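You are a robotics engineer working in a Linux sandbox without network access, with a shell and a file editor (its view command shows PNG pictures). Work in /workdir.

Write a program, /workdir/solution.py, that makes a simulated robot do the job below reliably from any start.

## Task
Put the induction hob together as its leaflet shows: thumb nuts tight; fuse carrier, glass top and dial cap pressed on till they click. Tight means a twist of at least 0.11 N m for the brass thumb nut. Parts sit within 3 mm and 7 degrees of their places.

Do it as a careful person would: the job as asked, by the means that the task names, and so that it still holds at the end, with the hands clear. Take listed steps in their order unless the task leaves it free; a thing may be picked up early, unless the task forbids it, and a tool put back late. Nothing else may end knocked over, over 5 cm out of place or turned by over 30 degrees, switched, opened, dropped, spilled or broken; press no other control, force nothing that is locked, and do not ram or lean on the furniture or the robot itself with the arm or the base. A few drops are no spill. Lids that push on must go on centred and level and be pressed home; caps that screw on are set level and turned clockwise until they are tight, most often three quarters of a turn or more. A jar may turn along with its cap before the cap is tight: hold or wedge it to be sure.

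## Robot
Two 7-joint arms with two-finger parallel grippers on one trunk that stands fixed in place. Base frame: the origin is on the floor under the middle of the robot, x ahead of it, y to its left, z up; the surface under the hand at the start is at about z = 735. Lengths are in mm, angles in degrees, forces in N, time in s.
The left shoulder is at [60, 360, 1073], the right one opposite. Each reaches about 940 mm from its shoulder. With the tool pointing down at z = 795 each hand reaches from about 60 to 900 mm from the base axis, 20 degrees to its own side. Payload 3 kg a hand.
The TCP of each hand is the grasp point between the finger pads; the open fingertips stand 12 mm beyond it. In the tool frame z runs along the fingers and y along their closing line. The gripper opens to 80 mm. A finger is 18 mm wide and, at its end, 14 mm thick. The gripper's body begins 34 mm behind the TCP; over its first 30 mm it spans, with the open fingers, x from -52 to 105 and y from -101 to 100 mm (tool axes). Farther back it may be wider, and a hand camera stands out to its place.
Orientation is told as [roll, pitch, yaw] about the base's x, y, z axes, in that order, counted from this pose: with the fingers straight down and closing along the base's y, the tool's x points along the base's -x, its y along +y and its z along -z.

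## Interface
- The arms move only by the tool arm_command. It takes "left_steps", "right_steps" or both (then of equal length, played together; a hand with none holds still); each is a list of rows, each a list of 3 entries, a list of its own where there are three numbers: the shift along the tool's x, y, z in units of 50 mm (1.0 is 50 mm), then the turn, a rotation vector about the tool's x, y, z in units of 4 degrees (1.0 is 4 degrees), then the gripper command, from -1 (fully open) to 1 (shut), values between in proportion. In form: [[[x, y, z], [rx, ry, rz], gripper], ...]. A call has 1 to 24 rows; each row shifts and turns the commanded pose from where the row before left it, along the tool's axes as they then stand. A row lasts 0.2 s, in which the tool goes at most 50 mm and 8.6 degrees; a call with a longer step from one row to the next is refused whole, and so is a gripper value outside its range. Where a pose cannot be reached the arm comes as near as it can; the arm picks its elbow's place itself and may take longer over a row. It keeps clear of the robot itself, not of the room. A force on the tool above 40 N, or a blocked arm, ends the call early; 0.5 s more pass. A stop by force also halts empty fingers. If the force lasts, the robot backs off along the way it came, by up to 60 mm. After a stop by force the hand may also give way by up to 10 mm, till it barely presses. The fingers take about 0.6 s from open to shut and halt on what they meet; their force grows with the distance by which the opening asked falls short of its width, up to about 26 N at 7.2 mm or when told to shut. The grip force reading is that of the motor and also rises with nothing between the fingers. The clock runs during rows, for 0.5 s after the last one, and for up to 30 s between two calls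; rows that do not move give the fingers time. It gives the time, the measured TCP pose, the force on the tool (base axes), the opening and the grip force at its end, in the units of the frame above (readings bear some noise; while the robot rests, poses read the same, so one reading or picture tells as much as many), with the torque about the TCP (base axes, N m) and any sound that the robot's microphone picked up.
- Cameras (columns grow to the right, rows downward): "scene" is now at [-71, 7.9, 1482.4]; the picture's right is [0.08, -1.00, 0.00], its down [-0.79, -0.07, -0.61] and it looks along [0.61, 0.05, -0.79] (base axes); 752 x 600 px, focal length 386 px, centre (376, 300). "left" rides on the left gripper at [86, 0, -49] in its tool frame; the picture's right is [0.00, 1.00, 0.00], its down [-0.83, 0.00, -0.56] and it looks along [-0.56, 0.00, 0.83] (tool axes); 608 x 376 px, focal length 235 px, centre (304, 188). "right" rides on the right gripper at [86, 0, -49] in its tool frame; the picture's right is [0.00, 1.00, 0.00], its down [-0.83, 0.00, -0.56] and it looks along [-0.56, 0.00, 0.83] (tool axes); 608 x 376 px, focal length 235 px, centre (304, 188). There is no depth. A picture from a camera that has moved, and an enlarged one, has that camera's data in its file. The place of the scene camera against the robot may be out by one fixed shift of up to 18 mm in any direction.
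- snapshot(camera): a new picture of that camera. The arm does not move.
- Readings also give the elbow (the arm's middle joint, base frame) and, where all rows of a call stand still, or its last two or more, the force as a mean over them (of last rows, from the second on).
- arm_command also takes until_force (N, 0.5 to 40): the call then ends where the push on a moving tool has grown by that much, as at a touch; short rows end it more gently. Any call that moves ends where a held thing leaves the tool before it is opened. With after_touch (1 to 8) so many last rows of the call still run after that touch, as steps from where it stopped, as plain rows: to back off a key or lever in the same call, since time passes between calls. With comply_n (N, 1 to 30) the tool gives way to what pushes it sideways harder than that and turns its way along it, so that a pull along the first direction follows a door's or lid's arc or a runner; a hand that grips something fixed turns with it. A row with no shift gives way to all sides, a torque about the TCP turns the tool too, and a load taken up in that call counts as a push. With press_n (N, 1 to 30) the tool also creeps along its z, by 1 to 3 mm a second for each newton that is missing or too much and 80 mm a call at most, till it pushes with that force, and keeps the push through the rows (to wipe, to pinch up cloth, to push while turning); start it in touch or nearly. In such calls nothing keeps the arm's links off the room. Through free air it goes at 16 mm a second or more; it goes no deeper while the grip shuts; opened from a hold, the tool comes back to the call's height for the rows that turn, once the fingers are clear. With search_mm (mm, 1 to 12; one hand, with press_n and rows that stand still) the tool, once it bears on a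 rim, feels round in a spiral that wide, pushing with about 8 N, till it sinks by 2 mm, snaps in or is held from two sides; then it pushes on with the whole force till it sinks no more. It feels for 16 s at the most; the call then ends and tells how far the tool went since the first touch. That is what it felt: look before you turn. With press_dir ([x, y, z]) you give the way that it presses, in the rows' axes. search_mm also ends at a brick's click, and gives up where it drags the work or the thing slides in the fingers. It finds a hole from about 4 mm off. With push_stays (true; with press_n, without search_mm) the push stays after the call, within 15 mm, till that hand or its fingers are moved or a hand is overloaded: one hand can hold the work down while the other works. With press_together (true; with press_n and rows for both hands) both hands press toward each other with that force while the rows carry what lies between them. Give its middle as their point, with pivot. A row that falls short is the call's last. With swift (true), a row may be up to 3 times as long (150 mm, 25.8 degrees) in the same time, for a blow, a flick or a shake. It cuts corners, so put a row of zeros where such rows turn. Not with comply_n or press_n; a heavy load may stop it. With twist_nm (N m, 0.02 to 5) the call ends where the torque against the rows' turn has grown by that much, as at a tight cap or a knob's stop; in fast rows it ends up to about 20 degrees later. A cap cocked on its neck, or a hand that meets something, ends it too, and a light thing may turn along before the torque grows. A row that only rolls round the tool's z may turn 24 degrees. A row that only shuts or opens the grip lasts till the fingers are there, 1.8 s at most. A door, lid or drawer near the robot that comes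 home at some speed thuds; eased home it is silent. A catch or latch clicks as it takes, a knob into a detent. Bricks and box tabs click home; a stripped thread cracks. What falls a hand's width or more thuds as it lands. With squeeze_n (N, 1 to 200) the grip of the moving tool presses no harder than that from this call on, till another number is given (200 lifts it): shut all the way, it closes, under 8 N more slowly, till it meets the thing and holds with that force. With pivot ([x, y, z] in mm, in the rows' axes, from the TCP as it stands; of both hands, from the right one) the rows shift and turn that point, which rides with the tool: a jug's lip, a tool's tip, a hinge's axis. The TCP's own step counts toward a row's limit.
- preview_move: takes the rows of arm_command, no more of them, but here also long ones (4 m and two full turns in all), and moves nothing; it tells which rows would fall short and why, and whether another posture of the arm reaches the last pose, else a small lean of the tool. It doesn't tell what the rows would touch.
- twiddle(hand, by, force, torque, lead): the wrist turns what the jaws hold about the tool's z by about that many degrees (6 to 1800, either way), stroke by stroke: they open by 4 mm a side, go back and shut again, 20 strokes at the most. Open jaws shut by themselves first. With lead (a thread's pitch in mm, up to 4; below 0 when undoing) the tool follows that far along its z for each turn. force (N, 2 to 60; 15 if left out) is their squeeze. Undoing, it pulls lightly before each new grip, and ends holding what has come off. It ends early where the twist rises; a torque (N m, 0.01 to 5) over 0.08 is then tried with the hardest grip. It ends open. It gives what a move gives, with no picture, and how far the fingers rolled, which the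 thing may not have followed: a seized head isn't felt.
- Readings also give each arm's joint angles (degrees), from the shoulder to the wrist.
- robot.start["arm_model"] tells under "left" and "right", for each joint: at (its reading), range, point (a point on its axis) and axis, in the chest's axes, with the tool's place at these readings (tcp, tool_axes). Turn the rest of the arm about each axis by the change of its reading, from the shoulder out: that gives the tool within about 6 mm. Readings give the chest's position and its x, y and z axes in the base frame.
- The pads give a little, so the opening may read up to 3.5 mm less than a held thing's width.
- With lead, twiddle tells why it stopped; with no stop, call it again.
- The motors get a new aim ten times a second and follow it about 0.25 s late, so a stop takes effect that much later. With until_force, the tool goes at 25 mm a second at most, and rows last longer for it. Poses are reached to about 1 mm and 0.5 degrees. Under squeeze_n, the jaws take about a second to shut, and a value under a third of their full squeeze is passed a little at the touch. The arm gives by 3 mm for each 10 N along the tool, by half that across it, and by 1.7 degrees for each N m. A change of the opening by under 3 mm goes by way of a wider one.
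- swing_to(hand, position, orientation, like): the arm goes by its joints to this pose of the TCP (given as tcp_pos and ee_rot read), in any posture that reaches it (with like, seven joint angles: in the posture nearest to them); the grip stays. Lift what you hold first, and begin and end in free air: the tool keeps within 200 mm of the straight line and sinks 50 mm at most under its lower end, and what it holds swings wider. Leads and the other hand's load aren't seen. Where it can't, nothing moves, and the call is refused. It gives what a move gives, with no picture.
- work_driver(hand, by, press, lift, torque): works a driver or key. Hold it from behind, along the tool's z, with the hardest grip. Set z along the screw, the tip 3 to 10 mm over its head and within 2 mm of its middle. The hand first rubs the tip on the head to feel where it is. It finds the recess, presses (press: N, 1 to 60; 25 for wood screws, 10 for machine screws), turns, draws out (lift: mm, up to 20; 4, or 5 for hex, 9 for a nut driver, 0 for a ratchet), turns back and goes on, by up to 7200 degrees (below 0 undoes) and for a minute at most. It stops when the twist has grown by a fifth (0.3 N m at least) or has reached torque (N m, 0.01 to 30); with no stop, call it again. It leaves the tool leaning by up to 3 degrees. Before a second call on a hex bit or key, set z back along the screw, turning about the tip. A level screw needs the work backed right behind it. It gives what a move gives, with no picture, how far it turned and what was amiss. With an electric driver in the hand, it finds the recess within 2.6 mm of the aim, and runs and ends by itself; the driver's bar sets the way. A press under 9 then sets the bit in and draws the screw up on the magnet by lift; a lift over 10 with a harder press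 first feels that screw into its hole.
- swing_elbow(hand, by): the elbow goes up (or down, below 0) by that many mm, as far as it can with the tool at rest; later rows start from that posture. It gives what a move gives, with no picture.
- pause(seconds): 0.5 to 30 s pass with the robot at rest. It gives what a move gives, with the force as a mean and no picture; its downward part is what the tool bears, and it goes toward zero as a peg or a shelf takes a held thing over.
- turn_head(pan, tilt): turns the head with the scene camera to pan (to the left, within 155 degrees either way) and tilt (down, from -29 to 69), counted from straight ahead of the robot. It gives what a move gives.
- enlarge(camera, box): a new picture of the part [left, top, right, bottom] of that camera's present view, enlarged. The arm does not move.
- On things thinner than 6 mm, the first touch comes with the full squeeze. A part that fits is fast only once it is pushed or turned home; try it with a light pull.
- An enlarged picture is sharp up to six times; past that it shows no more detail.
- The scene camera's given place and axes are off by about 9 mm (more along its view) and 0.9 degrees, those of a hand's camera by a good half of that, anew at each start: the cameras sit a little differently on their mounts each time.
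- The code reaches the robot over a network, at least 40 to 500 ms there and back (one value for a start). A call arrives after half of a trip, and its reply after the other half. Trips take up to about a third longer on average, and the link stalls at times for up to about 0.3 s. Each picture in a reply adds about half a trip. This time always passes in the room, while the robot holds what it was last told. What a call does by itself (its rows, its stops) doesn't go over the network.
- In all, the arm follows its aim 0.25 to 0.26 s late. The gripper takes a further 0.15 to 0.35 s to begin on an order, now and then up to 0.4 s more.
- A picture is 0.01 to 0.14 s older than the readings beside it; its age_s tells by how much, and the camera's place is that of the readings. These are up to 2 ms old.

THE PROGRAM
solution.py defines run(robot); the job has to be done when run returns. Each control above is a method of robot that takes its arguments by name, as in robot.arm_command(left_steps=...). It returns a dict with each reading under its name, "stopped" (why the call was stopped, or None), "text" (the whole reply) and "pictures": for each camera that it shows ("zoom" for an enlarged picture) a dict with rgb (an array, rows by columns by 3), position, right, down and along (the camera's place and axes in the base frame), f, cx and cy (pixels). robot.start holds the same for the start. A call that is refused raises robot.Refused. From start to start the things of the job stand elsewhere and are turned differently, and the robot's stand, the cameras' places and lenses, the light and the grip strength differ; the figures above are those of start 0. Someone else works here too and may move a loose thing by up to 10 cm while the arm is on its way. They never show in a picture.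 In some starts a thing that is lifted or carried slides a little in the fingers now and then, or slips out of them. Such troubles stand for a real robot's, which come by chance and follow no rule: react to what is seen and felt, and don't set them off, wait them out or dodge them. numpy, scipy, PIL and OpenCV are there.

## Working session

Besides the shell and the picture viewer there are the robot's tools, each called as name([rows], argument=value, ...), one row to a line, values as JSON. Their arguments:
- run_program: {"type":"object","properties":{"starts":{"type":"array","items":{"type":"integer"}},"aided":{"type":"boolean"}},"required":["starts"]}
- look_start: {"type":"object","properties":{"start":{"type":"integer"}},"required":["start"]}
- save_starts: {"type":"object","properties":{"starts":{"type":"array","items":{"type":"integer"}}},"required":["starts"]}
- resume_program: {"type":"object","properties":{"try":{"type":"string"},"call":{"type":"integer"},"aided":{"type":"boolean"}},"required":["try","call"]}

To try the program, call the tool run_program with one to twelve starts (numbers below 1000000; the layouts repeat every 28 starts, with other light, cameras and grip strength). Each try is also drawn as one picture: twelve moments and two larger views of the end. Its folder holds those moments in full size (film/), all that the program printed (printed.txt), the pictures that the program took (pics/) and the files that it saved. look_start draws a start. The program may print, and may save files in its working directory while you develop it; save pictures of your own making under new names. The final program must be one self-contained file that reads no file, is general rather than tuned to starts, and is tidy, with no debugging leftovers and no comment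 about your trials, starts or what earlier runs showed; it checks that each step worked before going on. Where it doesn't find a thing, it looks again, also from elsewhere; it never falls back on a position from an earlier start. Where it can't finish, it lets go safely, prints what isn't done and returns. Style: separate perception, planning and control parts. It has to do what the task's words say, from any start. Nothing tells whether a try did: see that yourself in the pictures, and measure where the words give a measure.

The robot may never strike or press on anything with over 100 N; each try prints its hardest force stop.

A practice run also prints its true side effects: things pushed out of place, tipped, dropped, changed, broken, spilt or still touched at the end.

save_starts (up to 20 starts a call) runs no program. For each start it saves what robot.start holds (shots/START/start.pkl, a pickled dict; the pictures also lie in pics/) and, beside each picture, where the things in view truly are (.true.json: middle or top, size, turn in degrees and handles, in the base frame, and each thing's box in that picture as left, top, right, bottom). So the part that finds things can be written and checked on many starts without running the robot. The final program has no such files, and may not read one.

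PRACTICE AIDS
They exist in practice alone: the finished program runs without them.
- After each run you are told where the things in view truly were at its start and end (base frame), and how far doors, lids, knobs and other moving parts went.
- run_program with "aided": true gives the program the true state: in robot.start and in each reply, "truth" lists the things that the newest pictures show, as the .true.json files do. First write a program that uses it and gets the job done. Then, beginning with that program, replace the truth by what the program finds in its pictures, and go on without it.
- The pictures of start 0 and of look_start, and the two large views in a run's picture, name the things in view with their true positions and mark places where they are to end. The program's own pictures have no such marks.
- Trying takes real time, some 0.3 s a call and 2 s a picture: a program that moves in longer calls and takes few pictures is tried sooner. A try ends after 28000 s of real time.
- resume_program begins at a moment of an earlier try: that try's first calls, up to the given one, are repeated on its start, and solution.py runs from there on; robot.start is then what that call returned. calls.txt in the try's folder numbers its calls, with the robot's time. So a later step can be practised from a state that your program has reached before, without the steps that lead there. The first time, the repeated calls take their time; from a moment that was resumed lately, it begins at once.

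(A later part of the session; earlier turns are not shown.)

```bash
cd /workdir && cat src/a_geometry.py src/b_shapes.py src/c_models.py src/c_parts.py
```

```text
"""Assembles an induction hob with a two-armed robot.

The file has five parts: geometry, the shapes of the things, perception, planning and control.
The job itself, in the leaflet's order, comes last. Lengths are in mm and angles in degrees.
"""
import functools
import itertools
from dataclasses import dataclass, field

import cv2
import numpy as np
from scipy import fft, ndimage
from scipy.spatial import ConvexHull
from scipy.spatial.transform import Rotation

# ======================================================================================
# Geometry. A pose is a 4 x 4 matrix.
# ======================================================================================

UP = np.array([0.0, 0.0, 1.0])
TOOL_DOWN = np.diag([-1.0, 1.0, -1.0])


def pose_of(position=(0, 0, 0), rotation=None):
    pose = np.eye(4)
    pose[:3, 3] = position
    if rotation is not None:
        pose[:3, :3] = rotation
    return pose


def turn(axis, degrees):
    """Rotation matrix about 'x', 'y' or 'z'."""
    c, s = np.cos(np.radians(degrees)), np.sin(np.radians(degrees))
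    return np.array({"x": [[1, 0, 0], [0, c, -s], [0, s, c]],
                     "y": [[c, 0, s], [0, 1, 0], [-s, 0, c]],
                     "z": [[c, -s, 0], [s, c, 0], [0, 0, 1]]}[axis], float)


def flat_pose(x, y, z, yaw=0.0):
    return pose_of((x, y, z), turn("z", yaw))


def from_rotvec(radians):
    return Rotation.from_rotvec(radians).as_matrix()


def to_rotvec(rotation):
    return Rotation.from_matrix(rotation).as_rotvec()


def inverse(pose):
    return pose_of(-pose[:3, :3].T @ pose[:3, 3], pose[:3, :3].T)


def apply(pose, points):
    return np.asarray(points, float) @ pose[:3, :3].T + pose[:3, 3]


def shifted(pose, shift):
    return pose_of(pose[:3, 3] + shift, pose[:3, :3])


def raised(pose, height):
    return shifted(pose, height * UP)


def unit(vectors):
    vectors = np.asarray(vectors, float)
    return vectors / np.maximum(np.linalg.norm(vectors, axis=-1, keepdims=True), 1e-9)


def heading(degrees):
    return np.array([np.cos(np.radians(degrees)), np.sin(np.radians(degrees)), 0.0])


def bearing(vector):
    return float(np.degrees(np.arctan2(vector[1], vector[0])))


def yaw_of(pose):
    return bearing(pose[:3, 0])


def tilt_of(pose):
    return float(np.degrees(np.arccos(np.clip(pose[2, 2], -1, 1))))


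def wrap(degrees, period=360.0):
    return (degrees + period / 2) % period - period / 2


def distance(a, b):
    return float(np.linalg.norm(a[:3, 3] - b[:3, 3]))


def angle_between(a, b):
    return float(np.degrees(np.arccos(np.clip((np.trace(a[:3, :3].T @ b[:3, :3]) - 1) / 2, -1, 1))))


def blend(a, b, share):
    rotvec = to_rotvec(a[:3, :3].T @ b[:3, :3])
    return pose_of(a[:3, 3] + share * (b[:3, 3] - a[:3, 3]), a[:3, :3] @ from_rotvec(share * rotvec))


def spaced(low, high, step):
    """Evenly spread values that keep half a step from both ends."""
    count = max(1, int(round(abs(high - low) / step)))
    return low + (np.arange(count) + 0.5) / count * (high - low)


# ======================================================================================
# Shapes. Each thing is a set of boxes and upright cylinders; z = 0 is its lowest point.
# ======================================================================================

@dataclass
class Solid:
    """A box or a cylinder. A flat one is a hole or a print: it has an outline but no bulk."""
    pose: np.ndarray
    half: np.ndarray
    tone: str
    round: bool = False
    bevel: float = 0.0

    @property
    def flat(self):
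        return self.half[2] == 0

    def corners(self):
        rim = [heading(a)[:2] for a in range(0, 360, 15)] if self.round else itertools.product((1, -1), repeat=2)
        return apply(self.pose, np.array([(x, y, z) for x, y in rim for z in (1, -1)]) * self.half)

    def gap(self, points):
        """Distance of points from the solid, below zero inside it."""
        local = (points - self.pose[:3, 3]) @ self.pose[:3, :3]
        over = np.abs(local) - self.half
        if self.round:
            over = np.stack([np.hypot(local[..., 0], local[..., 1]) - self.half[0], over[..., 2]], -1)
        return np.linalg.norm(np.maximum(over, 0), axis=-1) + np.minimum(over.max(-1), 0)

    def hides(self, points, eye, shrink=0.15):
        """Which of the points the solid hides from the eye."""
        start = (points - self.pose[:3, 3]) @ self.pose[:3, :3]
        way = (eye - self.pose[:3, 3]) @ self.pose[:3, :3] - start
        way[np.abs(way) < 1e-9] = 1e-9
        half = np.maximum(self.half - shrink, 0.01)
        one, other = (-half - start) / way, (half - start) / way
        enter, leave = np.minimum(one, other), np.maximum(one, other)
        if self.round:
            a = (way[:, :2] ** 2).sum(1)
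            b = (way[:, :2] * start[:, :2]).sum(1)
            root = b * b - a * ((start[:, :2] ** 2).sum(1) - half[0] ** 2)
            span = np.where(root > 0, np.sqrt(np.abs(root)), -1e9)
            enter[:, :2], leave[:, :2] = ((-b - span) / a)[:, None], ((-b + span) / a)[:, None]
        return np.maximum(enter.max(1), 0) < np.minimum(leave.min(1), 1)

    def edges(self, step):
        """Points along the edges, with the normals of the two faces that meet there."""
        rows = []
        if self.round:
            for angle in spaced(0, 360, min(30, np.degrees(step / self.half[0]))):
                out = heading(angle)
                for side in (1,) if self.flat else (1, -1):
                    rows.append((out * self.half[0] + side * self.half[2] * UP, side * UP, out))
        else:
            axes = np.eye(3)
            for along, a, b in ((0, 2, 1), (1, 2, 0)) + (() if self.flat else ((2, 0, 1),)):
                for sign_a, sign_b in itertools.product((1,) if self.flat else (1, -1), (1, -1)):
                    corner = sign_a * self.half[a] * axes[a] + sign_b * self.half[b] * axes[b]
                    rows += [(corner + t * axes[along], sign_a * axes[a], sign_b * axes[b])
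                             for t in spaced(-self.half[along], self.half[along], step)]
        points, first, second = np.array(rows).transpose(1, 0, 2)
        return apply(self.pose, points), first @ self.pose[:3, :3].T, second @ self.pose[:3, :3].T

    def skin(self, step):
        """Points spread over the faces, with their normals."""
        hx, hy, hz = self.half
        rows = [((x, y, side * hz), side * UP) for side in ((1,) if self.flat else (1, -1))
                for x in spaced(-hx, hx, step) for y in spaced(-hy, hy, step)
                if not self.round or np.hypot(x, y) < hx]
        for z in () if self.flat else spaced(-hz, hz, step):
            if self.round:
                rows += [(heading(a) * hx + z * UP, heading(a))
                         for a in spaced(0, 360, min(90, np.degrees(step / hx)))]
            else:
                rows += [((s * hx, y, z), (s, 0, 0)) for s in (1, -1) for y in spaced(-hy, hy, step)]
                rows += [((x, s * hy, z), (0, s, 0)) for s in (1, -1) for x in spaced(-hx, hx, step)]
        points, normals = np.array(rows, float).transpose(1, 0, 2)
        return apply(self.pose, points), normals @ self.pose[:3, :3].T


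def box(x0, x1, y0, y1, z0, z1, tone, bevel=0.4, frame=None):
    pose = pose_of(((x0 + x1) / 2, (y0 + y1) / 2, (z0 + z1) / 2))
    half = np.abs([x1 - x0, y1 - y0, z1 - z0]) / 2
    return Solid(pose if frame is None else frame @ pose, half, tone, False, bevel)


def rod(x, y, radius, z0, z1, tone, bevel=0.0):
    return Solid(pose_of((x, y, (z0 + z1) / 2)), np.array([radius, radius, (z1 - z0) / 2]), tone, True, bevel)


def disc(x, y, radius, z, tone="hole"):
    return rod(x, y, radius, z, z, tone)


def patch(x0, x1, y0, y1, z, tone):
    return box(x0, x1, y0, y1, z, z, tone, 0.0)


class Shape:
    """The solids of a thing, with sample points on their visible edges and faces."""

    def __init__(self, solids, step):
        self.solids, self.step = solids, step
        self.bulk = [s for s in solids if not s.flat]
        parts = [self._true_edges(index, solid) for index, solid in enumerate(solids)]
        self.edge, self.first, self.second, self.bevel, self.weight, self.owner = map(np.concatenate, zip(*parts))
        parts = [self._true_skin(solid) for solid in solids]
        self.skin, self.normal, self.tone = map(np.concatenate, zip(*parts))
        self.cloud = np.vstack([self.edge, self.skin])
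        self.corners = np.vstack([solid.corners for solid in solids])
        ends = np.cumsum([0] + [len(solid.corners) for solid in solids])
        self.parts = [slice(*pair) for pair in zip(ends, ends[1:])]
        self.hull = self.corners[ConvexHull(self.corners).vertices]
        self.tones = sorted({solid.tone for solid in solids} - {"hole"})
        self.low, self.high = self.cloud.min(0), self.cloud.max(0)
        self.centre = (self.low + self.high) / 2
        self.radius = float(np.linalg.norm(self.cloud - self.centre, axis=1).max())

    def gap(self, points):
        return np.min([solid.gap(points) for solid in self.bulk], axis=0)

    def hides(self, points, eye):
        return np.any([solid.hides(points, eye) for solid in self.bulk], axis=0)

    def _true_edges(self, index, solid):
        """Drops the edges that lie inside the thing or between faces that look alike."""
        points, first, second = solid.edges(self.step)
        if solid.flat:
            keep = self.gap(points + 0.3 * first) > 0
            weight = np.full(len(points), 0.6 if solid.tone == "hole" else 1.0)
            bevel = np.full(len(points), -1.0)
        else:
            a, b, both = (self.gap(points + 0.1 * way) < 0
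                          for way in (first - second, second - first, first + second))
            convex, hollow = ~(a | b | both), both & (a ^ b)
            keep, weight = convex | hollow, np.where(convex, 1.0, 0.6)
            bevel = np.where(convex, solid.bevel, -1.0)
        return tuple(v[keep] for v in (points, first, second, bevel, weight, np.full(len(points), index)))

    def _true_skin(self, solid):
        points, normals = solid.skin(2.2 * self.step)
        keep = self.gap(points + 0.2 * normals) > 0
        for other in self.solids:
            if other.flat and other is not solid:
                keep &= other.gap(points) > 0.3
        return points[keep], normals[keep], np.full(keep.sum(), solid.tone, dtype="U8")

    def outline(self, eye):
        """The edges as seen from the eye: points, tangents, weights and the solid of each."""
        sight = unit(eye - self.edge)
        facing_a, facing_b = (sight * self.first).sum(1), (sight * self.second).sum(1)
        tangent = np.cross(self.first, self.second)
        rim = (facing_a > 0) != (facing_b > 0)
        middle = self.first + self.second
        across = unit(np.cross(tangent, sight))
        across *= np.sign((across * middle).sum(1, keepdims=True))
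        inset = np.where(rim[:, None], across, unit(middle)) - middle
        points = self.edge + np.maximum(self.bevel, 0)[:, None] * inset
        weight = self.weight * np.where(rim | (self.bevel < 0), 1.0, 0.4)
        seen = (facing_a > 0.05) | ((facing_b > 0.05) & (self.bevel >= 0)) | (self.bevel < 0)
        rows = [(self.edge[seen], points[seen], tangent[seen], weight[seen], self.owner[seen])]
        for index, solid in enumerate(self.solids):
            away = (eye - solid.pose[:3, 3])[:2]
            if solid.round and not solid.flat and np.linalg.norm(away) > 1.5 * solid.half[0]:
                spread = np.degrees(np.arccos(solid.half[0] / np.linalg.norm(away)))
                flank = np.array([solid.pose[:3, 3] + heading(bearing(away) + side * spread) * solid.half[0] + z * UP
                                  for side in (1, -1) for z in spaced(-solid.half[2], solid.half[2], self.step)])
                share = min(1.0, 2 * np.linalg.norm(away) / np.linalg.norm(eye - solid.pose[:3, 3]))
                rows.append((flank, flank, np.tile(UP, (len(flank), 1)), np.full(len(flank), share),
                             np.full(len(flank), index)))
        corner, *rest = map(np.concatenate, zip(*rows))
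        seen = ~self.hides(corner, eye)
        return tuple(v[seen] for v in rest)


COIL_AT = np.array([-28.0, 0.0])
EARS = (25.0, 180.0, -70.0)
STUDS = [COIL_AT + 92 * heading(angle)[:2] for angle in EARS]


def base_solids():
    wall = dict(tone="dark", bevel=0.8)
    solids = [box(-146, 146, -108, 108, 4, 7, **wall),
              box(-146, 146, -108, -105, 7, 44, **wall), box(143, 146, -105, 105, 7, 44, **wall),
              box(-146, 56.8, 105, 108, 7, 44, **wall), box(83.2, 146, 105, 108, 7, 44, **wall),
              box(56.8, 83.2, 105, 108, 7, 16, **wall),
              box(-146, -143, -105, -90.2, 7, 44, **wall), box(-146, -143, -19.8, 105, 7, 44, **wall),
              box(-146, -143, -90.2, -19.8, 7, 11.5, **wall),
              rod(45, -35, 1.2, 8.5, 22, "metal"), rod(45, -35, 6, 7, 8.5, "dark"),
              disc(45, -35, 48, 19, "dark"), disc(45, -35, 45.4, 19, "dark")]
    for x, y in STUDS:
        solids += [rod(x, y, 6.2, 7, 38, "dark"), rod(x, y, 2, 38, 52, "white", 1.0)]
    for y in (-72, 60):
        solids += [box(108, 134, y - 5, y + 5, 7, 44, "dark"), rod(121, y, 2.1, 44, 52, "white", 1.5)]
    for x in (-11, 101):
        solids += [box(x - 5, x + 5, -44, -26, 7, 25.5, "dark"), rod(x, -35, 2.1, 25.5, 33.5, "white", 1.5)]
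    for x in (-44, -92):
        solids.append(rod(x, 6, 2.1, 7, 16.5, "white", 1.5))
    for x, y, pin in ((-119, 35, True), (19, 91, True), (19, 35, False), (-119, 91, False)):
        solids += [rod(x, y, 4.5, 7, 12, "dark")] + [rod(x, y, 2.1, 12, 19.3, "white", 1.5)] * pin
    return solids


def rotor_solids():
    solids = [rod(0, 0, 15, 0, 16, "grey"), disc(0, 0, 2.3, 16)]
    for k, side in itertools.product(range(7), (1, -1)):
        frame = pose_of((0, 0, 4.5), turn("z", k * 360 / 7) @ turn("x", 25) @ turn("z", 11 * side))
        solids.append(box(14, 42.5, -7 * side, 1.4 * side, -0.5, 0.5, "grey", 0, frame))
    return solids


def bracket_solids():
    return [box(-63, 63, -10, 10, 0, 4, "dark"), rod(0, 0, 17, 0, 12, "dark", 1.2), disc(0, 0, 13, 12.2, "white"),
            disc(-56, 0, 2.5, 4), disc(56, 0, 2.5, 4)]


def guide_solids():
    return [box(-36, 36, -9, 9, 0, 3, "white"), box(-36, 36, 5, 9, 3, 27, "white"),
            disc(-24, -2, 2.5, 3), disc(24, -2, 2.5, 3)]


def main_board_solids():
    return [box(-75, 75, -35, 35, 0, 2, "yellow", 0), box(-32.5, 1, -22.5, -5, 2, 23.2, "dark", 1.2),
            box(17.2, 51, 15.7, 28.2, 2, 19.5, "dark", 1.2), box(-61.7, -43.5, -20, -4, 2, 16, "wood", 1.0),
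            rod(-38, -28, 4, 2, 13, "dark"), rod(-3.6, 19.6, 11.5, 2, 9.2, "copper", 4),
            box(-58.5, -21.5, 12.4, 15.5, 2, 9, "white"), box(-58.5, -21.5, 28.5, 31.6, 2, 9, "white"),
            box(-58.5, -55.5, 15.5, 28.5, 2, 9, "white"), box(-24.5, -21.5, 15.5, 28.5, 2, 9, "white"),
            disc(69, 28, 3.1, 2), disc(-69, -28, 3.1, 2), disc(16, -12, 2.4, 2), disc(56, -12, 2.4, 2)]


def fuse_solids():
    return [box(-15, 15, -6, 6, 0, 19, "red", 0.8), patch(-10, 10, -2, 2, 19.2, "white")]


def sink_solids():
    solids = [box(-28, 28, -17, 17, 6, 11, "metal"), rod(-20, 0, 1.8, 0, 6, "metal"), rod(20, 0, 1.8, 0, 6, "metal")]
    return solids + [box(x - 1.15, x + 1.15, -17, 17, 11, 27, "metal") for x in np.linspace(-26.9, 26.9, 8)]


def grille_solids():
    return [box(-1.9, 1.9, -34.6, 34.6, 0, 24, "grey")] + [
        box(1.9 * sx, 6 * sx, 30 * sy, 40 * sy, 0, 24, "grey", 0.8) for sx in (1, -1) for sy in (1, -1)]


def inlet_solids():
    return [box(-16.6, 16.6, -11.5, 4.5, 0, 20, "grey", 0.8), box(-12.7, 12.7, 4.5, 8.3, 0, 20, "grey"),
            box(-16.6, 16.6, 8.3, 11.5, 0, 20, "grey", 0.8),
            box(-7.4, -6.6, -8.2, -3.2, 20, 21.5, "brass", 0), box(6.6, 7.4, -8.2, -3.2, 20, 21.5, "brass", 0)]


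def coil_solids():
    solids = [rod(0, 0, 78, 0, 8, "dark", 0.5), disc(0, 0, 74.8, 8, "copper"),
              rod(0, 0, 17, 8, 17, "dark"), disc(0, 0, 7.5, 17)]
    for angle in EARS:
        solids += [box(76, 101, -8, 8, 0, 4, "dark", frame=flat_pose(0, 0, 0, angle)),
                   disc(*92 * heading(angle)[:2], 2.4, 4)]
    return solids + [box(17, 75, -6.3, 6.3, 8, 8.3, "dark", 0, flat_pose(0, 0, 0, 60 * k)) for k in range(6)]


def sensor_solids():
    return [rod(0, 0, 11, 9, 16.6, "white"), rod(0, 0, 7, 0, 9, "white"), disc(0, 0, 7, 16.9, "metal")]


def nut_solids():
    return [rod(0, 0, 9, 0, 12, "brass"), disc(0, 0, 2.3, 12)]


def key_board_solids():
    return [box(-17, 17, -85, 85, 0, 2, "green", 0), box(-8, 8, -18, 2, 2, 13, "white", 0.8),
            box(-8, 8, -50, -34, 2, 13, "metal"), rod(0, -42, 3, 13, 34.5, "metal", 1.5),
            disc(0, 60, 3, 2), disc(0, -72, 3, 2), disc(0, 44, 1.7, 2), disc(0, 16, 1.7, 2)]


def display_solids():
    return [box(-9.8, 9.8, -18.8, 18.8, 5.8, 18, "white", 0.3), patch(-9.5, 9.5, -18.5, 18.5, 18, "red"),
            rod(0, -14, 1.2, 0, 5.8, "metal"), rod(0, 14, 1.2, 0, 5.8, "metal")]


def glass_solids():
    return [box(-156.2, 156.2, -118.1, 118.1, 0, 30.5, "grey", 0.5), patch(-143, 143, -105, 105, 30.5, "glass"),
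            disc(121, -42, 4.7, 30.5), patch(110, 132, 10.5, 48.7, 30.5, "glass"), disc(-28, 0, 82.6, 30.5, "glass")]


def cap_solids():
    return [rod(0, 0, 16.2, 0, 14.6, "metal", 0.3), rod(0, 0, 14.5, 14.6, 16.2, "metal")]


def rack_solids():
    return [box(-95, 95, -25, 25, 0, 10, "wood", 0.6), disc(54.5, 0, 7.5, 10), disc(-1, -14, 1.8, 10), disc(-1, 14, 1.8, 10)]


def rest_solids():
    return [box(x - 10, x + 10, -122, 122, 0, 28, "wood") for x in (-80, 80)] + [box(-70, 70, -14, 14, 0, 9, "wood")]


def leaflet_solids():
    """The leaning sheet and its foot; x runs along the lower edge and y to the back."""
    return [box(-210, 210, -1, 1, 0, 298, "print", 0, pose_of((0, -95.5, 0), turn("x", -28))),
            box(-210, 210, -90, 96.5, 0, 2, "white", 0)]


def column_solids():
    """The robot's arm up to its shoulder."""
    return [rod(0, 0, 100, 0, 420, "white")]


def ring_solids():
    """The ring printed on the glass: an edge with no other near it."""
    return [rod(-28, 0, 82.6, 30.1, 30.5, "glass")]


def gripper_solids(opening):
    """The hand in its tool frame: body, cable box, camera and its arm, then the two fingers."""
    solids = [box(-21, 21, -102, 102, -112, -35, "white"), box(-53, -21, -17, 17, -82, -43, "dark"),
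              box(-17, 17, -20, 20, -31, 0, "dark", frame=pose_of((86, 0, -54), turn("y", -34))),
              box(20, 85, -8, 8, -100, -68, "dark")]
    for side in (1, -1):
        inner = side * opening / 2
        slant = pose_of((0, inner + side * 10.5, -6.5), turn("x", side * 31))
        solids += [box(-9, 9, inner, inner + side * 14, -6.5, 11.7, "dark"),
                   box(-10, 10, -4, 4, -22, 0, "white", frame=slant),
                   box(-10.5, 10.5, inner + side * 10, inner + side * 27, -35, -23, "white")]
    return solids


SHAPES = {name: Shape(build(), step) for name, build, step in (
    ("base", base_solids, 3.0), ("rotor", rotor_solids, 2.0), ("bracket", bracket_solids, 2.0),
    ("guide", guide_solids, 1.6), ("main board", main_board_solids, 2.0), ("fuse", fuse_solids, 1.0),
    ("sink", sink_solids, 2.0), ("grille", grille_solids, 1.5), ("inlet", inlet_solids, 1.0),
    ("coil", coil_solids, 3.0), ("sensor", sensor_solids, 1.0), ("nut", nut_solids, 0.8),
    ("key board", key_board_solids, 2.0), ("display", display_solids, 1.2), ("glass", glass_solids, 4.0),
    ("cap", cap_solids, 1.2), ("rack", rack_solids, 3.0),
    ("rest", rest_solids, 4.0), ("leaflet", leaflet_solids, 8.0), ("column", column_solids, 30.0),
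    ("ring", ring_solids, 4.0))}

# The least turn about its upright axis that leaves a thing as it was; 0 for round things.
SYMMETRY = {"rotor": 360 / 7, "bracket": 180, "fuse": 180, "sink": 180, "grille": 180, "display": 180, "rest": 180,
            "sensor": 0, "nut": 0, "cap": 0}


@functools.lru_cache(maxsize=None)
def hand_shape(opening):
    return Shape(gripper_solids(opening)[4:], 2.0)


@functools.lru_cache(maxsize=None)
def hand_points(opening):
    """Points over the hand: dense on the fingers, sparse on the rest."""
    clouds = [np.vstack([solid.corners, solid.edges(step)[0], solid.skin(step)[0]])
              for solid in gripper_solids(opening) for step in [3.0 if solid.half.max() < 15 else 7.0]]
    points = np.vstack(clouds)
    return points[points[:, 2] > -100]


@dataclass(frozen=True)
class Handle:
    """Where a thing can be gripped: the middle, the heights of the fingertips and of its top, and its width."""
    x: float
    y: float
    tips: float
    top: float
    width: float
    closing: float = None  # bearing of the closing line; None where it is round
    short: float = 0.0  # how far above its seat the thing has to be let go


HANDLES = {
    "base": [Handle(*(np.array([45, -35]) + 46.7 * heading(a)[:2]), 8.2, 19, 2.6, a) for a in (142, 132, 152, 122, 162)],
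    "guide": [Handle(0, 7, 10, 27, 4, 90), Handle(0, 7, 10, 27, 72, 0)],
    "rotor": [Handle(0, 0, 9.3, 16, 30)],
    "bracket": [Handle(0, 0, 2, 12, 34, 90), Handle(0, 0, 5.2, 12, 34)],
    "main board": [Handle(-13, -13.75, 10.5, 23.2, 17.5, 90)],
    "fuse": [Handle(0, 0, 9, 19, 30, 0), Handle(0, 0, 9, 19, 12, 90)],
    "sink": [Handle(0, 0, 21, 27, 34, 90, 3.3), Handle(0, 0, 12, 27, 56, 0), Handle(0, 0, 12, 27, 34, 90)],
    "grille": [Handle(0, 0, 8, 24, 3.8, 0)],
    "inlet": [Handle(0, 0, 5, 20, 23, 90), Handle(0, -6, 5, 20, 33.2, 0)],
    "coil": [Handle(0, 0, 9.3, 17, 34)],
    "sensor": [Handle(0, 0, 10, 16.6, 22)],
    "nut": [Handle(0, 0, 5.3, 12, 18)],
    "key board": [Handle(0, -8, 3.5, 13, 16, 0)],
    "display": [Handle(0, 0, 8, 18, 19.6, 0), Handle(0, 0, 14.4, 18, 37.6, 90, 3.5)],
    "cap": [Handle(0, 0, 4, 15, 32.4)]}


@dataclass(frozen=True, eq=False)
class Seat:
    """A part's place on its parent."""
    kind: str
    parent: str
    pose: np.ndarray
    entry: float  # the height above that place at which the two first meet
    fastening: str = None  # "click" or "thread"

    @property
    def lean(self):
        """How far the tool may lean while it puts the part on."""
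        return {"thread": 0, "click": 19}.get(self.fastening, 28)

    def poses(self, parent_pose):
        """All the poses in which the part sits right."""
        period = SYMMETRY.get(self.kind, 360)
        angles = (0,) if period == 360 else (0, 180) if period == 180 else range(0, 360, 30)
        return [parent_pose @ self.pose @ flat_pose(0, 0, 0, angle) for angle in angles]

    def nearest(self, parent_pose, pose):
        """Of the poses in which the part sits right, the one nearest to the given pose."""
        place, period = parent_pose @ self.pose, SYMMETRY.get(self.kind, 360)
        yaw = yaw_of(inverse(place) @ pose)
        return place @ flat_pose(0, 0, 0, yaw if period < 90 else yaw - wrap(yaw, period))


LEAFLET = [Seat("guide", "base", pose_of((-68, 8, 7)), 9.5),
           Seat("rotor", "base", pose_of((45, -35, 8.5)), 13.5),
           Seat("bracket", "base", pose_of((45, -35, 25.5)), 8),
           Seat("main board", "base", pose_of((-50, 63, 12)), 7.3),
           Seat("fuse", "main board", pose_of((-40, 22, 2)), 7, "click"),
           Seat("sink", "main board", pose_of((36, -12, -4)), 6),
           Seat("grille", "base", pose_of((-144.5, -55, 11.5)), 32.5),
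           Seat("inlet", "base", pose_of((70, 100.1, 16)), 28),
           Seat("coil", "base", pose_of((*COIL_AT, 38)), 14),
           Seat("sensor", "coil", pose_of((0, 0, 8)), 9),
           *(Seat("nut", "base", pose_of((*stud, 42)), 10, "thread") for stud in STUDS),
           Seat("key board", "base", pose_of((121, 0, 44)), 8),
           Seat("display", "key board", pose_of((0, 30, -3.8)), 5.8),
           Seat("glass", "base", pose_of((0, 0, 37.3)), 16, "click"),
           Seat("cap", "key board", pose_of((0, -42, 25)), 9.5, "click")]


def attitudes(kind):
    """The ways in which a part may stand; those on a row of pegs may also lean to either side."""
    axis, angle = {"sink": ("x", 20), "display": ("y", 31)}.get(kind, (None, 0))
    return [np.eye(3)] + ([turn(axis, angle)] if axis else [])


def lookalikes(kind):
    """The changes of pose after which a part looks much the same."""
    if kind == "sink":
        return [pose_of((pitch, 0, 0)) for pitch in (-7.7, 7.7)]
    return [flat_pose(0, 0, 0, 180)] if kind in ("inlet", "guide") else []
```

```bash
cd /workdir && cat src/d_vision.py src/e_find.py
```

```text
# ======================================================================================
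# Perception: pictures, and the fitting of shapes to their edges
# ======================================================================================

@dataclass(eq=False)
class Body:
    """A thing at a pose."""
    kind: str
    pose: np.ndarray
    shape: Shape = None

    def __post_init__(self):
        self.shape = self.shape or SHAPES[self.kind]

    @property
    def centre(self):
        return apply(self.pose, self.shape.centre)

    @property
    def cloud(self):
        return apply(self.pose, self.shape.cloud)

    def hides(self, points, eye):
        back = inverse(self.pose)
        way, start = eye - points, self.centre - points
        share = np.clip((start * way).sum(1) / (way * way).sum(1), 0, 1)
        near = np.linalg.norm(start - share[:, None] * way, axis=1) < self.shape.radius
        hidden = np.zeros(len(points), bool)
        if near.any():
            hidden[near] = self.shape.hides(apply(back, points[near]), apply(back, eye))
        return hidden


@dataclass(eq=False)
class Mount:
    """How a camera really sits, against the place that its pictures state, and the table's colour as it sees it."""
    offset: np.ndarray = field(default_factory=lambda: np.eye(4))
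    table: np.ndarray = None


class Picture:
    def __init__(self, data, mount, screens=()):
        """Screens are bodies that move with the camera and hide things from it: the fingers."""
        self.rgb = np.ascontiguousarray(data["rgb"])
        axes = Rotation.from_matrix(np.array([data["right"], data["down"], data["along"]]).T).as_matrix()
        self.stated = pose_of(data["position"], axes)
        self.focal, self.middle = data["f"], np.array([data["cx"], data["cy"]]) - 0.5
        self.mount, self.screens = mount, list(screens)
        self._slopes = None

    @property
    def pose(self):
        return self.stated @ self.mount.offset

    @property
    def eye(self):
        return self.pose[:3, 3]

    def project(self, points):
        local = apply(inverse(self.pose), points)
        return self.middle + self.focal * local[..., :2] / np.maximum(local[..., 2:], 1.0)

    def on_plane(self, pixels, z):
        flat = (np.asarray(pixels, float) - self.middle) / self.focal
        rays = np.concatenate([flat, np.ones_like(flat[..., :1])], -1) @ self.pose[:3, :3].T
        return self.eye + rays * ((z - self.eye[2]) / np.minimum(rays[..., 2:], -1e-3))

    def holds(self, pixels, margin=2):
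        size = np.array(self.rgb.shape[1::-1])
        return np.all((pixels > margin) & (pixels < size - 1 - margin), axis=-1)

    def shows(self, points, others=()):
        seen = self.holds(self.project(points))
        for body in itertools.chain(self.screens, others):
            seen[seen] = ~body.hides(points[seen], self.eye)
        return seen

    @property
    def slopes(self):
        """Colour gradients along columns and rows, with the shadows lifted."""
        if self._slopes is None:
            smooth = cv2.GaussianBlur(np.sqrt(self.rgb.astype(np.float32) + 12) * 16, (0, 0), 0.8)
            self._slopes = [cv2.Scharr(smooth, cv2.CV_32F, dx, 1 - dx, scale=1 / 32) for dx in (1, 0)]
        return self._slopes


def sample(image, pixels, fill=0):
    pixels = pixels.astype(np.float32)
    return cv2.remap(image, pixels[..., 0], pixels[..., 1], cv2.INTER_LINEAR, borderValue=fill)


class EdgeMatch:
    """The visible edge points of a body in one picture, each with the picture's edges across it."""

    def __init__(self, body, picture, others, reach):
        self.body, self.picture = body, picture
        local, tangent, weight, owner = body.shape.outline(apply(inverse(body.pose), picture.eye))
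        points = apply(body.pose, local)
        pixels = picture.project(points)
        along = picture.project(apply(body.pose, local + 0.1 * tangent)) - pixels
        self.whole = weight.sum()
        depth = apply(inverse(picture.pose), points)[:, 2]
        scale = np.maximum(depth, 1.0) / picture.focal
        slant = np.linalg.norm(along, axis=1) * scale / 0.1
        seen = picture.shows(points, [b for b in others if b is not body]) & (slant > 0.25)
        self.local, self.pixels, self.scale, self.owner = local[seen], pixels[seen], scale[seen], owner[seen]
        self.weight = weight[seen] * np.minimum(slant[seen], 1.0)
        self.tangent = unit(along[seen])
        self.normal = self.tangent[:, ::-1] * (1, -1)
        self.offsets, self.strength = self._find(reach) if seen.any() else (np.zeros((0, 1)), np.zeros((0, 1)))

    def _find(self, reach):
        span = int(np.ceil(reach / np.median(self.scale))) + 3
        steps = np.arange(-span, span + 1.0)
        grid = self.pixels[:, None] + steps[:, None] * self.normal[:, None]
        gx, gy = (sum(sample(image, grid + t * self.tangent[:, None]) for t in (-1.5, 0, 1.5)) / 3
                  for image in self.picture.slopes)
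        across, along = (np.sqrt(((gx * way[:, :1, None] + gy * way[:, 1:, None]) ** 2).mean(2))
                         for way in (self.normal, self.tangent))
        before, here, after = across[:, :-2], across[:, 1:-1], across[:, 2:]
        peak = (here >= before) & (here > after) & (here > 0.9) & (along[:, 1:-1] < 0.55 * here)
        fine = 0.5 * (before - after) / np.minimum(before - 2 * here + after, -1e-6)
        return steps[1:-1] + np.where(peak, fine, 0), np.where(peak, here / (here + 4.0), 0)

    def misses(self, reach):
        """For each point: how far the likeliest edge is off (mm), and how much that counts."""
        moved = ((self.picture.project(apply(self.body.pose, self.local)) - self.pixels) * self.normal).sum(1)
        miss = (self.offsets - moved[:, None]) * self.scale[:, None]
        width = np.maximum(0.6 * reach, 0.9 * self.scale)[:, None]
        liking = self.strength * np.exp(-0.5 * (miss / width) ** 2)
        rows, best = np.arange(len(miss)), liking.argmax(1)
        return miss[rows, best], liking[rows, best]

    def jacobians(self):
        """Change of the misses with a small shift and turn of the body, and of the camera."""
        camera = self.picture.pose
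        world = apply(self.body.pose, self.local)
        seen = apply(inverse(camera), world)
        by_seen = np.c_[self.normal, -(self.normal * seen[:, :2]).sum(1) / seen[:, 2]]
        by_world = by_seen @ camera[:3, :3].T
        return (np.c_[by_world, np.cross(world - self.body.pose[:3, 3], by_world)],
                -np.c_[by_seen, np.cross(seen, by_seen)])


@dataclass
class Belief:
    """What is known of a pose before the fit: its spread (mm, degrees) along and about given axes."""
    spread: tuple
    axes: np.ndarray = field(default_factory=lambda: np.eye(3))

    @property
    def root(self):
        spread = np.array(self.spread, float) * np.repeat([1, np.pi / 180], 3)
        return np.kron(np.eye(2), self.axes.T) / spread[:, None]


LYING = Belief((20, 20, 0.05, 0.03, 0.03, 20))
LOOSE = Belief((20, 20, 3, 3, 3, 20))
FIXED = Belief((0.01,) * 6)
MOUNTED = Belief((5, 5, 8, 0.6, 0.6, 0.6))


@dataclass
class Support:
    """How much of a body's outline is in view, and the share of that which the pictures bear out."""
    seen: float
    borne: float


def fit(beliefs, pictures, others=(), reaches=(2.0, 1.0, 0.5, 0.35), mounts=(), mounted=MOUNTED):
    """Moves the bodies (and the given camera mounts) till their edges lie on those of the pictures."""
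    bodies = list(beliefs)
    slot = {item: slice(6 * k, 6 * k + 6) for k, item in enumerate([*bodies, *mounts])}
    first = {body: body.pose for body in bodies}
    others = [*bodies, *(b for b in others if b not in beliefs)]
    for reach in reaches:
        matches = [EdgeMatch(b, p, others, 1.5 * reach) for b in bodies for p in pictures]
        for _ in range(4):
            normal, pull = np.zeros((6 * len(slot),) * 2), np.zeros(6 * len(slot))
            for match in matches:
                miss, liking = match.misses(reach)
                rows = np.zeros((len(miss), len(pull)))
                rows[:, slot[match.body]], by_camera = match.jacobians()
                if match.picture.mount in slot:
                    rows[:, slot[match.picture.mount]] = by_camera
                weight = liking * match.weight / (0.3 ** 2 + match.scale ** 2)
                normal += rows.T @ (rows * weight[:, None])
                pull += rows.T @ (weight * miss)
            for item, at in slot.items():
                now, then, root = ((item.pose, first[item], beliefs[item].root) if item in beliefs
                                   else (item.offset, np.eye(4), mounted.root))
                strayed = np.r_[now[:3, 3] - then[:3, 3], to_rotvec(now[:3, :3] @ then[:3, :3].T)]
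                normal[at, at] += root.T @ root
                pull[at] -= root.T @ root @ strayed
            step = np.linalg.solve(normal, pull)
            for item, at in slot.items():
                shift, rotation = step[at][:3], from_rotvec(step[at][3:])
                if item in beliefs:
                    item.pose = pose_of(item.pose[:3, 3] + shift, rotation @ item.pose[:3, :3])
                else:
                    item.offset = item.offset @ pose_of(shift, rotation)
    return {body: support([m for m in matches if m.body is body]) for body in bodies}


def support(matches):
    borne = sum((m.weight * (m.misses(0.7)[1] > 0.14)).sum() for m in matches)
    seen = sum(m.weight.sum() for m in matches)
    return Support(seen / max(sum(m.whole for m in matches), 1e-6), borne / max(seen, 1e-6))


def calibrate_on_fingers(picture):
    """A first estimate of a hand camera's mount, from where it sees the hand's own fingers."""
    fingers, picture.screens = picture.screens, []
    tried = []
    for start in itertools.product((-4, 4), (-4, 4), (-11, 0, 11)):
        picture.mount.offset = pose_of(start)
        result = fit({fingers[0]: FIXED}, [picture], reaches=(5, 2.5, 1), mounts=[picture.mount],
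                     mounted=Belief((5, 5, 8, 0.02, 0.02, 0.1)))
        tried.append((result[fingers[0]].borne, picture.mount.offset))
    picture.mount.offset, picture.screens = max(tried, key=lambda item: item[0])[1], fingers


# ======================================================================================
# Perception: finding the table and the things on it by colour and silhouette
# ======================================================================================

@dataclass
class Table:
    """The table top: a rectangle whose x axis points away from the robot."""
    pose: np.ndarray
    half: np.ndarray

    @property
    def z(self):
        return self.pose[2, 3]

    def outline(self, margin=0.0, far=None):
        x, y = self.half + margin
        back = x if far is None else self.half[0] + far
        return apply(self.pose, [(-x, -y, 0), (back, -y, 0), (back, y, 0), (-x, y, 0)])

    def inset(self, points):
        """How far each point lies inside the table's edge."""
        return (self.half - np.abs(apply(inverse(self.pose), points)[..., :2])).min(-1)

    def grid(self, step, inset=0.0):
        xs, ys = (spaced(inset - half, half - inset, step) for half in self.half)
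        return apply(self.pose, [(x, y, 0) for x in xs for y in ys])


# Mean and spread of each tone's log(red / green), log(blue / green) and log(green), less the table's.
TONES = {"table": ((0, 0, -0.15), (0.022, 0.035, 0.45)),
         "dark": ((0.09, 0.15, -1.35), (0.08, 0.10, 0.42)), "glass": ((0.13, 0.15, -0.8), (0.05, 0.07, 0.8)),
         "grey": ((0.09, 0.17, -0.38), (0.035, 0.05, 0.36)), "metal": ((0.14, 0.11, -0.15), (0.04, 0.05, 0.42)),
         "white": ((0.14, 0.10, 0.15), (0.04, 0.05, 0.25)), "print": ((0.15, 0.10, -0.1), (0.05, 0.07, 0.7)),
         "brass": ((0.27, -0.5, -0.25), (0.09, 0.26, 0.45)), "yellow": ((0.31, -0.55, -0.05), (0.06, 0.25, 0.3)),
         "copper": ((0.9, -0.4, -1.25), (0.28, 0.25, 0.5)), "red": ((0.72, 0.06, -0.8), (0.26, 0.09, 0.45)),
         "green": ((-0.85, -0.43, -0.15), (0.32, 0.15, 0.3)), "wood": ((0.38, -0.22, -0.15), (0.08, 0.12, 0.42))}
LABELS = {tone: index for index, tone in enumerate([*TONES, "hole"])}


def colours(rgb):
    red, green, blue = cv2.split(np.log(cv2.GaussianBlur(rgb, (0, 0), 0.6).astype(np.float32) + 10))
    return cv2.merge([red - green, blue - green, green])


def table_colour(picture, within=None):
    """The colour of the table: the greenest of the large, even areas (within the mask, if one is given)."""
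    colour = colours(picture.rgb)
    rough = cv2.morphologyEx(colour, cv2.MORPH_GRADIENT, np.ones((5, 5)))
    even = (rough[..., 2] < 0.15) & (colour[..., 2] > 3.9) & (True if within is None else within)
    values = colour[even]
    if len(values) < 200:
        return None
    counts, *edges = np.histogram2d(values[:, 0], values[:, 1], 100, [(-0.5, 0.5)] * 2)
    counts = ndimage.gaussian_filter(counts, 1.2)
    peaks = np.argwhere((counts == ndimage.maximum_filter(counts, 7)) & (counts > 0.04 * counts.max()))
    hue = min(edges[0][peaks] + 0.005, key=lambda peak: peak[0] + 0.3 * peak[1])
    return np.median(values[np.abs(values[:, :2] - hue).max(1) < 0.03], axis=0)


def likeness(colour, tone):
    """From 0 to 1: how well each pixel, less the table's colour, suits the tone."""
    mean, spread = (np.float32(v) for v in TONES[tone])
    off = (colour - mean) / spread
    return 1 / (1 + (np.einsum("ijk,ijk->ij", off, off) / 7) ** 2)


def find_table(pictures, z, within=None):
    """The least rectangle round what the pictures show of the table's colour."""
    points = []
    for picture in pictures:
        area = None if within is None else area_of(picture, within.outline(60))
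        colour = table_colour(picture, area)
        if colour is None:
            continue
        mask = (likeness(colours(picture.rgb) - colour, "table") > 0.4) & (True if area is None else area)
        mask = cv2.morphologyEx(mask.astype(np.uint8), cv2.MORPH_OPEN, np.ones((5, 5)))
        _, labels, stats, _ = cv2.connectedComponentsWithStats(mask)
        pixels = np.argwhere((mask > 0) & (stats[labels, cv2.CC_STAT_AREA] > 700))[::3, ::-1]
        points.append(picture.on_plane(pixels, z)[:, :2])
    centre, size, angle = cv2.minAreaRect(np.vstack(points).astype(np.float32))
    quarter = max(range(4), key=lambda k: heading(angle + 90 * k)[:2] @ centre)
    return Table(flat_pose(*centre, z, angle + 90 * quarter), np.roll(size, quarter) / 2)


def area_of(picture, corners):
    """The pixels that show a flat polygon."""
    mask = np.zeros(picture.rgb.shape[:2], np.uint8)
    rim = np.linspace(corners, np.roll(corners, 1, 0), 30).reshape(-1, 3)
    rim = rim[apply(inverse(picture.pose), rim)[:, 2] > 20]
    if len(rim):
        fill(mask, picture.project(rim).clip(-9e3, 9e3), 1)
    return mask > 0


def fill(image, pixels, value):
    cv2.fillConvexPoly(image, cv2.convexHull((pixels * 8 + 0.5).astype(np.int32)), value, shift=3)


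def paint(image, picture, bodies, corner=(0, 0), shrink=1):
    """Draws the tones of the bodies into a picture of labels, the lowest solids first."""
    solids = []
    for body in bodies:
        points = apply(body.pose, body.shape.corners)
        pixels = picture.project(points) / shrink - corner
        for solid, part in zip(body.shape.solids, body.shape.parts):
            top = solid.pose[:3, 3] + np.sign(body.pose[2, 2]) * (solid.half[2] + 0.1 * solid.flat) * UP
            solids.append((body.pose[2, 3] + top[2] * body.pose[2, 2] if abs(body.pose[2, 2]) > 0.7
                           else points[part, 2].max(), pixels[part], solid.tone))
    for _, pixels, tone in sorted(solids, key=lambda solid: solid[0]):
        fill(image, pixels - 0.5 * unit(pixels - pixels.mean(0)), LABELS[tone])
    return image


class Evidence:
    """What the colours of one picture say, given the table and the bodies that are already known."""

    def __init__(self, picture, table, known=()):
        self.picture = picture
        self.hidden = cv2.dilate(paint(np.zeros(picture.rgb.shape[:2], np.uint8), picture, picture.screens),
                                 np.ones((7, 7))) > 0
        self.on_table = area_of(picture, table.outline(-3)) & ~self.hidden
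        bare = self.on_table & (paint(np.zeros(self.hidden.shape, np.uint8), picture, known) == 0)
        colour = table_colour(picture, bare)
        if colour is not None and (bare.mean() > 0.1 or picture.mount.table is None):
            picture.mount.table = colour
        self.colour = colours(picture.rgb) - (picture.mount.table if picture.mount.table is not None else (0, 0, 5))
        plain = cv2.morphologyEx(np.uint8((likeness(self.colour, "table") > 0.6) & self.on_table), cv2.MORPH_OPEN, np.ones((5, 5)))
        border = self.on_table & ~area_of(picture, table.outline(-25))
        if plain.any():
            fill(plain, np.argwhere(plain)[:, ::-1], 1)
        self.on_table &= ~border | (plain > 0)
        self.explain(known)

    def explain(self, known):
        labels = paint(np.zeros(self.hidden.shape, np.uint8), self.picture, known)
        explained = np.where(self.on_table | (labels > 0), 0, 0.6).astype(np.float32)
        for tone, label in LABELS.items():
            near = cv2.dilate((labels == label).astype(np.uint8), np.ones((3, 3))) > 0
            if near.any():
                explained = np.maximum(explained, near * (likeness(self.colour, tone) if tone in TONES else np.float32(1)))
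        self.odd, self.layers = np.where(self.hidden, 0, 1 - explained), {}

    def layer(self, tone, shrink=1):
        """For each pixel: how much better a thing of this tone would explain it; for no tone, how odd it is."""
        if (tone, shrink) not in self.layers:
            if shrink > 1:
                layer = cv2.blur(self.layer(tone), (shrink, shrink))[::shrink, ::shrink].copy()
            elif tone is None:
                layer = self.odd
            else:
                like = likeness(self.colour, tone)
                layer = np.where(self.hidden, 0, like * self.odd - (1 - like) * (1 - 0.8 * self.odd))
            self.layers[tone, shrink] = layer
        return self.layers[tone, shrink]

    def size(self, shape, point):
        """About how many pixels a shape spans at a point."""
        depth = max(apply(inverse(self.picture.pose), point)[2], 20)
        return np.sqrt(np.prod((shape.high - shape.low)[:2])) * self.picture.focal / depth

    def match(self, bodies, reach):
        """Slides each silhouette by up to a share of its radius: its best score, at most 1, and the body there."""
        shape, middle = bodies[0].shape, self.picture.project(bodies[0].centre)
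        size = self.size(shape, bodies[0].centre)
        shrink = int(np.ceil(size / 30))
        reach = int(reach * shape.radius / np.sqrt(np.prod((shape.high - shape.low)[:2])) * size / shrink) + 1
        hulls = self.picture.project(np.vstack([apply(body.pose, shape.hull) for body in bodies]))
        side = fft.next_fast_len(int(2 * (min(np.abs(hulls - middle).max() / shrink, 80) + reach + 4)), real=True)
        corner = np.round(middle / shrink - side / 2)
        window = np.float32([[1, 0, -corner[0]], [0, 1, -corner[1]]])
        spectra = fft.rfft2([cv2.warpAffine(self.layer(tone, shrink), window, (side, side), flags=cv2.INTER_NEAREST)
                             for tone in [None, *shape.tones]])
        found = []
        for body in bodies:
            labels = paint(np.zeros((side, side), np.uint8), self.picture, [body], corner, shrink)
            inside = np.sign(labels)
            ring = cv2.dilate(inside, np.ones((7, 7))) - cv2.dilate(inside, np.ones((3, 3)))
            weights = np.float32([ring * (-0.5 * inside.sum() / max(ring.sum(), 1)), *(labels == LABELS[t] for t in shape.tones)])
            scores = fft.irfft2((spectra * fft.rfft2(weights).conj()).sum(0), (side, side)) / max(inside.sum(), 1)
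            _, score, _, at = cv2.minMaxLoc(np.roll(scores, (reach, reach), (0, 1))[:2 * reach + 1, :2 * reach + 1])
            moved = self.picture.on_plane(middle + shrink * np.subtract(at, reach), body.centre[2])
            found.append((score, Body(body.kind, shifted(body.pose, moved - self.picture.on_plane(middle, body.centre[2])))))
        return found

    def spots(self, shape, z):
        """Points at the height z near which the colours suit the shape, each with its promise."""
        size = self.size(shape, self.picture.on_plane(np.array(self.hidden.shape[::-1]) / 2, z))
        shrink = int(np.ceil(size / 16))
        suits = np.max([self.layer(tone, shrink) for tone in shape.tones], axis=0).clip(0)
        suits = cv2.GaussianBlur(suits, (0, 0), size / shrink / 3) - 0.6 * cv2.GaussianBlur(suits, (0, 0), size / shrink)
        suits *= cv2.dilate(np.uint8(self.on_table), np.ones((9, 9)))[::shrink, ::shrink]
        peaks = np.argwhere((suits > 0.1) & (suits == cv2.dilate(suits, np.ones((11, 11)))))
        return [(suits[row, column], self.picture.on_plane((shrink * column, shrink * row), z)) for row, column in peaks]

    def clarity(self, points, known):
        """How well the picture shows the points: unhidden, large, and from above."""
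        way = self.picture.eye - points.mean(0)
        sharp = min(3.0, self.picture.focal / np.linalg.norm(way))
        return self.picture.shows(points, known).mean() ** 2 * unit(way)[2] ** 2 * sharp ** 0.5


def resting(kind, attitude, spot, yaw):
    """The pose of a thing that lies in the given attitude with its middle over the spot."""
    shape, rotation = SHAPES[kind], turn("z", yaw) @ attitude
    middle = rotation @ shape.centre
    return pose_of(spot - np.array([middle[0], middle[1], (shape.hull @ rotation[2]).min()]), rotation)


def guesses(kind, evidences, known, floor, attitudes):
    """Scored bodies whose silhouettes suit the pictures; floor gives the height on which a thing lies at a point."""
    shape, spots, found = SHAPES[kind], [], []
    for evidence in evidences:
        for promise, spot in evidence.spots(shape, floor(None) + shape.centre[2]):
            spot = evidence.picture.on_plane(evidence.picture.project(spot), floor(spot) + shape.centre[2])
            round_it = spot + [0.7 * shape.radius * heading(angle) + shape.centre[2] * UP for angle in range(0, 360, 45)]
            spots.append((promise * evidence.clarity(round_it, known), evidence, spot - shape.centre[2] * UP))
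    taken = []
    for promise, evidence, spot in sorted(spots, key=lambda item: -item[0]):
        repeats = sum(np.linalg.norm(spot - other) < shape.radius for other in taken)
        if repeats > 1 or len(taken) > 1200 / max(shape.radius, 70) or promise < 0.02:
            continue
        taken.append(spot)
        tried = evidence.match([Body(kind, resting(kind, attitude, spot, yaw))
                                for attitude in attitudes for yaw in yaws(kind, attitude)], 0.9)
        best = max(score for score, _ in tried)
        found += [item for item in tried if item[0] > max(0.12, best - 0.1)]
    return found


def yaws(kind, attitude):
    period = SYMMETRY.get(kind, 360) if abs(attitude[2, 2]) > 0.99 else 360
    shape = SHAPES[kind]
    slender = np.divide(*np.sort((shape.high - shape.low)[:2]))
    return spaced(0, period, np.clip(min(600 / shape.radius, 36 * slender), 5.5, 20))


def distinct(scored, most):
    """The best of the scored bodies, without near repeats."""
    kept = []
    for _, body in sorted(scored, key=lambda item: -item[0]):
        if len(kept) < most and not any(alike(body, other, 0.4 * body.shape.radius, 25) for other in kept):
            kept.append(body)
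    return kept


def alike(one, other, near, turned):
    if np.linalg.norm(one.centre - other.centre) > near or one.pose[:3, 2] @ other.pose[:3, 2] < 0.97:
        return False
    period = SYMMETRY.get(one.kind, 360)
    return period == 0 or abs(wrap(yaw_of(inverse(one.pose) @ other.pose), period)) < turned


def merit(body, evidences, known):
    """Fits a guessed body to the pictures that show it best, and rates it from 0 to 1."""
    points = body.cloud[::len(body.shape.cloud) // 40]
    ranked = sorted(((evidence.clarity(points, known), k) for k, evidence in enumerate(evidences)), reverse=True)
    chosen = [evidences[k] for value, k in ranked[:2] if value >= 0.5 * ranked[0][0]]
    span = np.clip(body.shape.radius / 10, 3, 16)
    borne = fit({body: LYING}, [e.picture for e in chosen], known, np.geomspace(span, 1, 3 + int(span / 6)))[body].borne
    return max(0.0, np.mean([evidence.match([body], 0)[0][0] for evidence in chosen])) ** 0.5 * borne


def overlap(one, other):
    """The share of one body that lies in the other."""
    if np.linalg.norm(one.centre - other.centre) > one.shape.radius + other.shape.radius:
        return 0.0
    return float((other.shape.gap(apply(inverse(other.pose) @ one.pose, one.shape.skin[::3])) < 1.0).mean())


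def recognise(wanted, evidences, known, floor, attitudes=attitudes, least=0.3):
    """Finds as many of the wanted kinds as the pictures show, the surest first: {body: merit}."""
    for evidence in evidences:
        evidence.explain(known)
    rated = []
    for kind in set(wanted):
        scored = guesses(kind, evidences, known, floor, attitudes(kind))
        rated += [(merit(body, evidences, known), body) for body in distinct(scored, 3 + 2 * wanted.count(kind))]
        for evidence in evidences:
            evidence.layers.clear()
    found = {}
    for rating, body in sorted(rated, key=lambda item: -item[0] * item[1].shape.radius ** 0.15):
        free = all(max(overlap(body, other), overlap(other, body)) < 0.2 for other in found)
        if rating > least and free and [b.kind for b in found].count(body.kind) < wanted.count(body.kind):
            found[body] = rating
    return found


def find_leaflet(evidences, table):
    """Places the leaflet so that all views see print on it, and some view sees past its rim."""
    sheet, foot = (solid.pose for solid in SHAPES["leaflet"].solids)

    def probes(out):
        rim = [apply(sheet, [(x, 0, -149 - out) for x in spaced(-210, 210, 50)])]
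        for side in (210 + out, -210 - out):
            rim += [apply(sheet, [(side, 0, z) for z in (-130, -90, -40, 30)]), apply(foot, [(side, y, 0) for y in (-60, 0, 60)])]
        return np.maximum(np.vstack(rim), (-np.inf, -np.inf, 0))

    def solidity(points):
        value = np.full(points.shape[:-1], 2.0, np.float32)
        for evidence in evidences:
            layer = np.where(evidence.hidden, 2, evidence.layer("print"))
            value = np.minimum(value, sample(layer, evidence.picture.project(points), 2))
        return np.where(value > 1, 0, value)

    spots, angles = table.grid(24, 80), np.arange(0, 360, 7.5)
    for margin in (22, 10, 5):
        scores = [solidity(spots[:, None] + probes(-margin) @ turn("z", yaw).T).mean(1)
                  - 0.5 * solidity(spots[:, None] + probes(margin) @ turn("z", yaw).T).mean(1) for yaw in angles]
        row, column = np.unravel_index(np.argmax(scores), np.shape(scores))
        spot, yaw, steps = spots[column], angles[row], np.linspace(-1.2, 1.2, 9) * margin
        spots, angles = spot + [(x, y, 0) for x in steps for y in steps], yaw + steps / 3
    return Body("leaflet", flat_pose(*spot, yaw)) if np.max(scores) > 0.5 else None


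def odd_spots(evidences, table, known, step=3):
    """Places over the table where every view shows something that the known bodies do not explain."""
    xs, ys = (np.arange(8 - half, half - 8, step) for half in table.half)
    points = apply(table.pose, np.stack(np.meshgrid(ys, (5.0, 12.0, 20.0), xs), -1)[..., [2, 0, 1]])
    least = np.full(points.shape[:3], 2.0, np.float32)
    for evidence in evidences:
        evidence.explain(known)
        covered = evidence.hidden | (paint(np.zeros(evidence.hidden.shape, np.uint8), evidence.picture, known) > 0)
        layer = np.where(covered, 2, evidence.layer(None))
        least = np.minimum(least, [sample(layer, pixels, 2) for pixels in evidence.picture.project(points)])
    mask = cv2.morphologyEx(np.uint8(((least > 0.7) & (least <= 1)).any(0)), cv2.MORPH_OPEN, np.ones((2, 2)))
    _, labels, stats, _ = cv2.connectedComponentsWithStats(mask)
    areas = stats[1:, cv2.CC_STAT_AREA] * step ** 2
    return [points[0][labels == k + 1].mean(0) for k in np.argsort(-areas) if areas[k] > 130]
```

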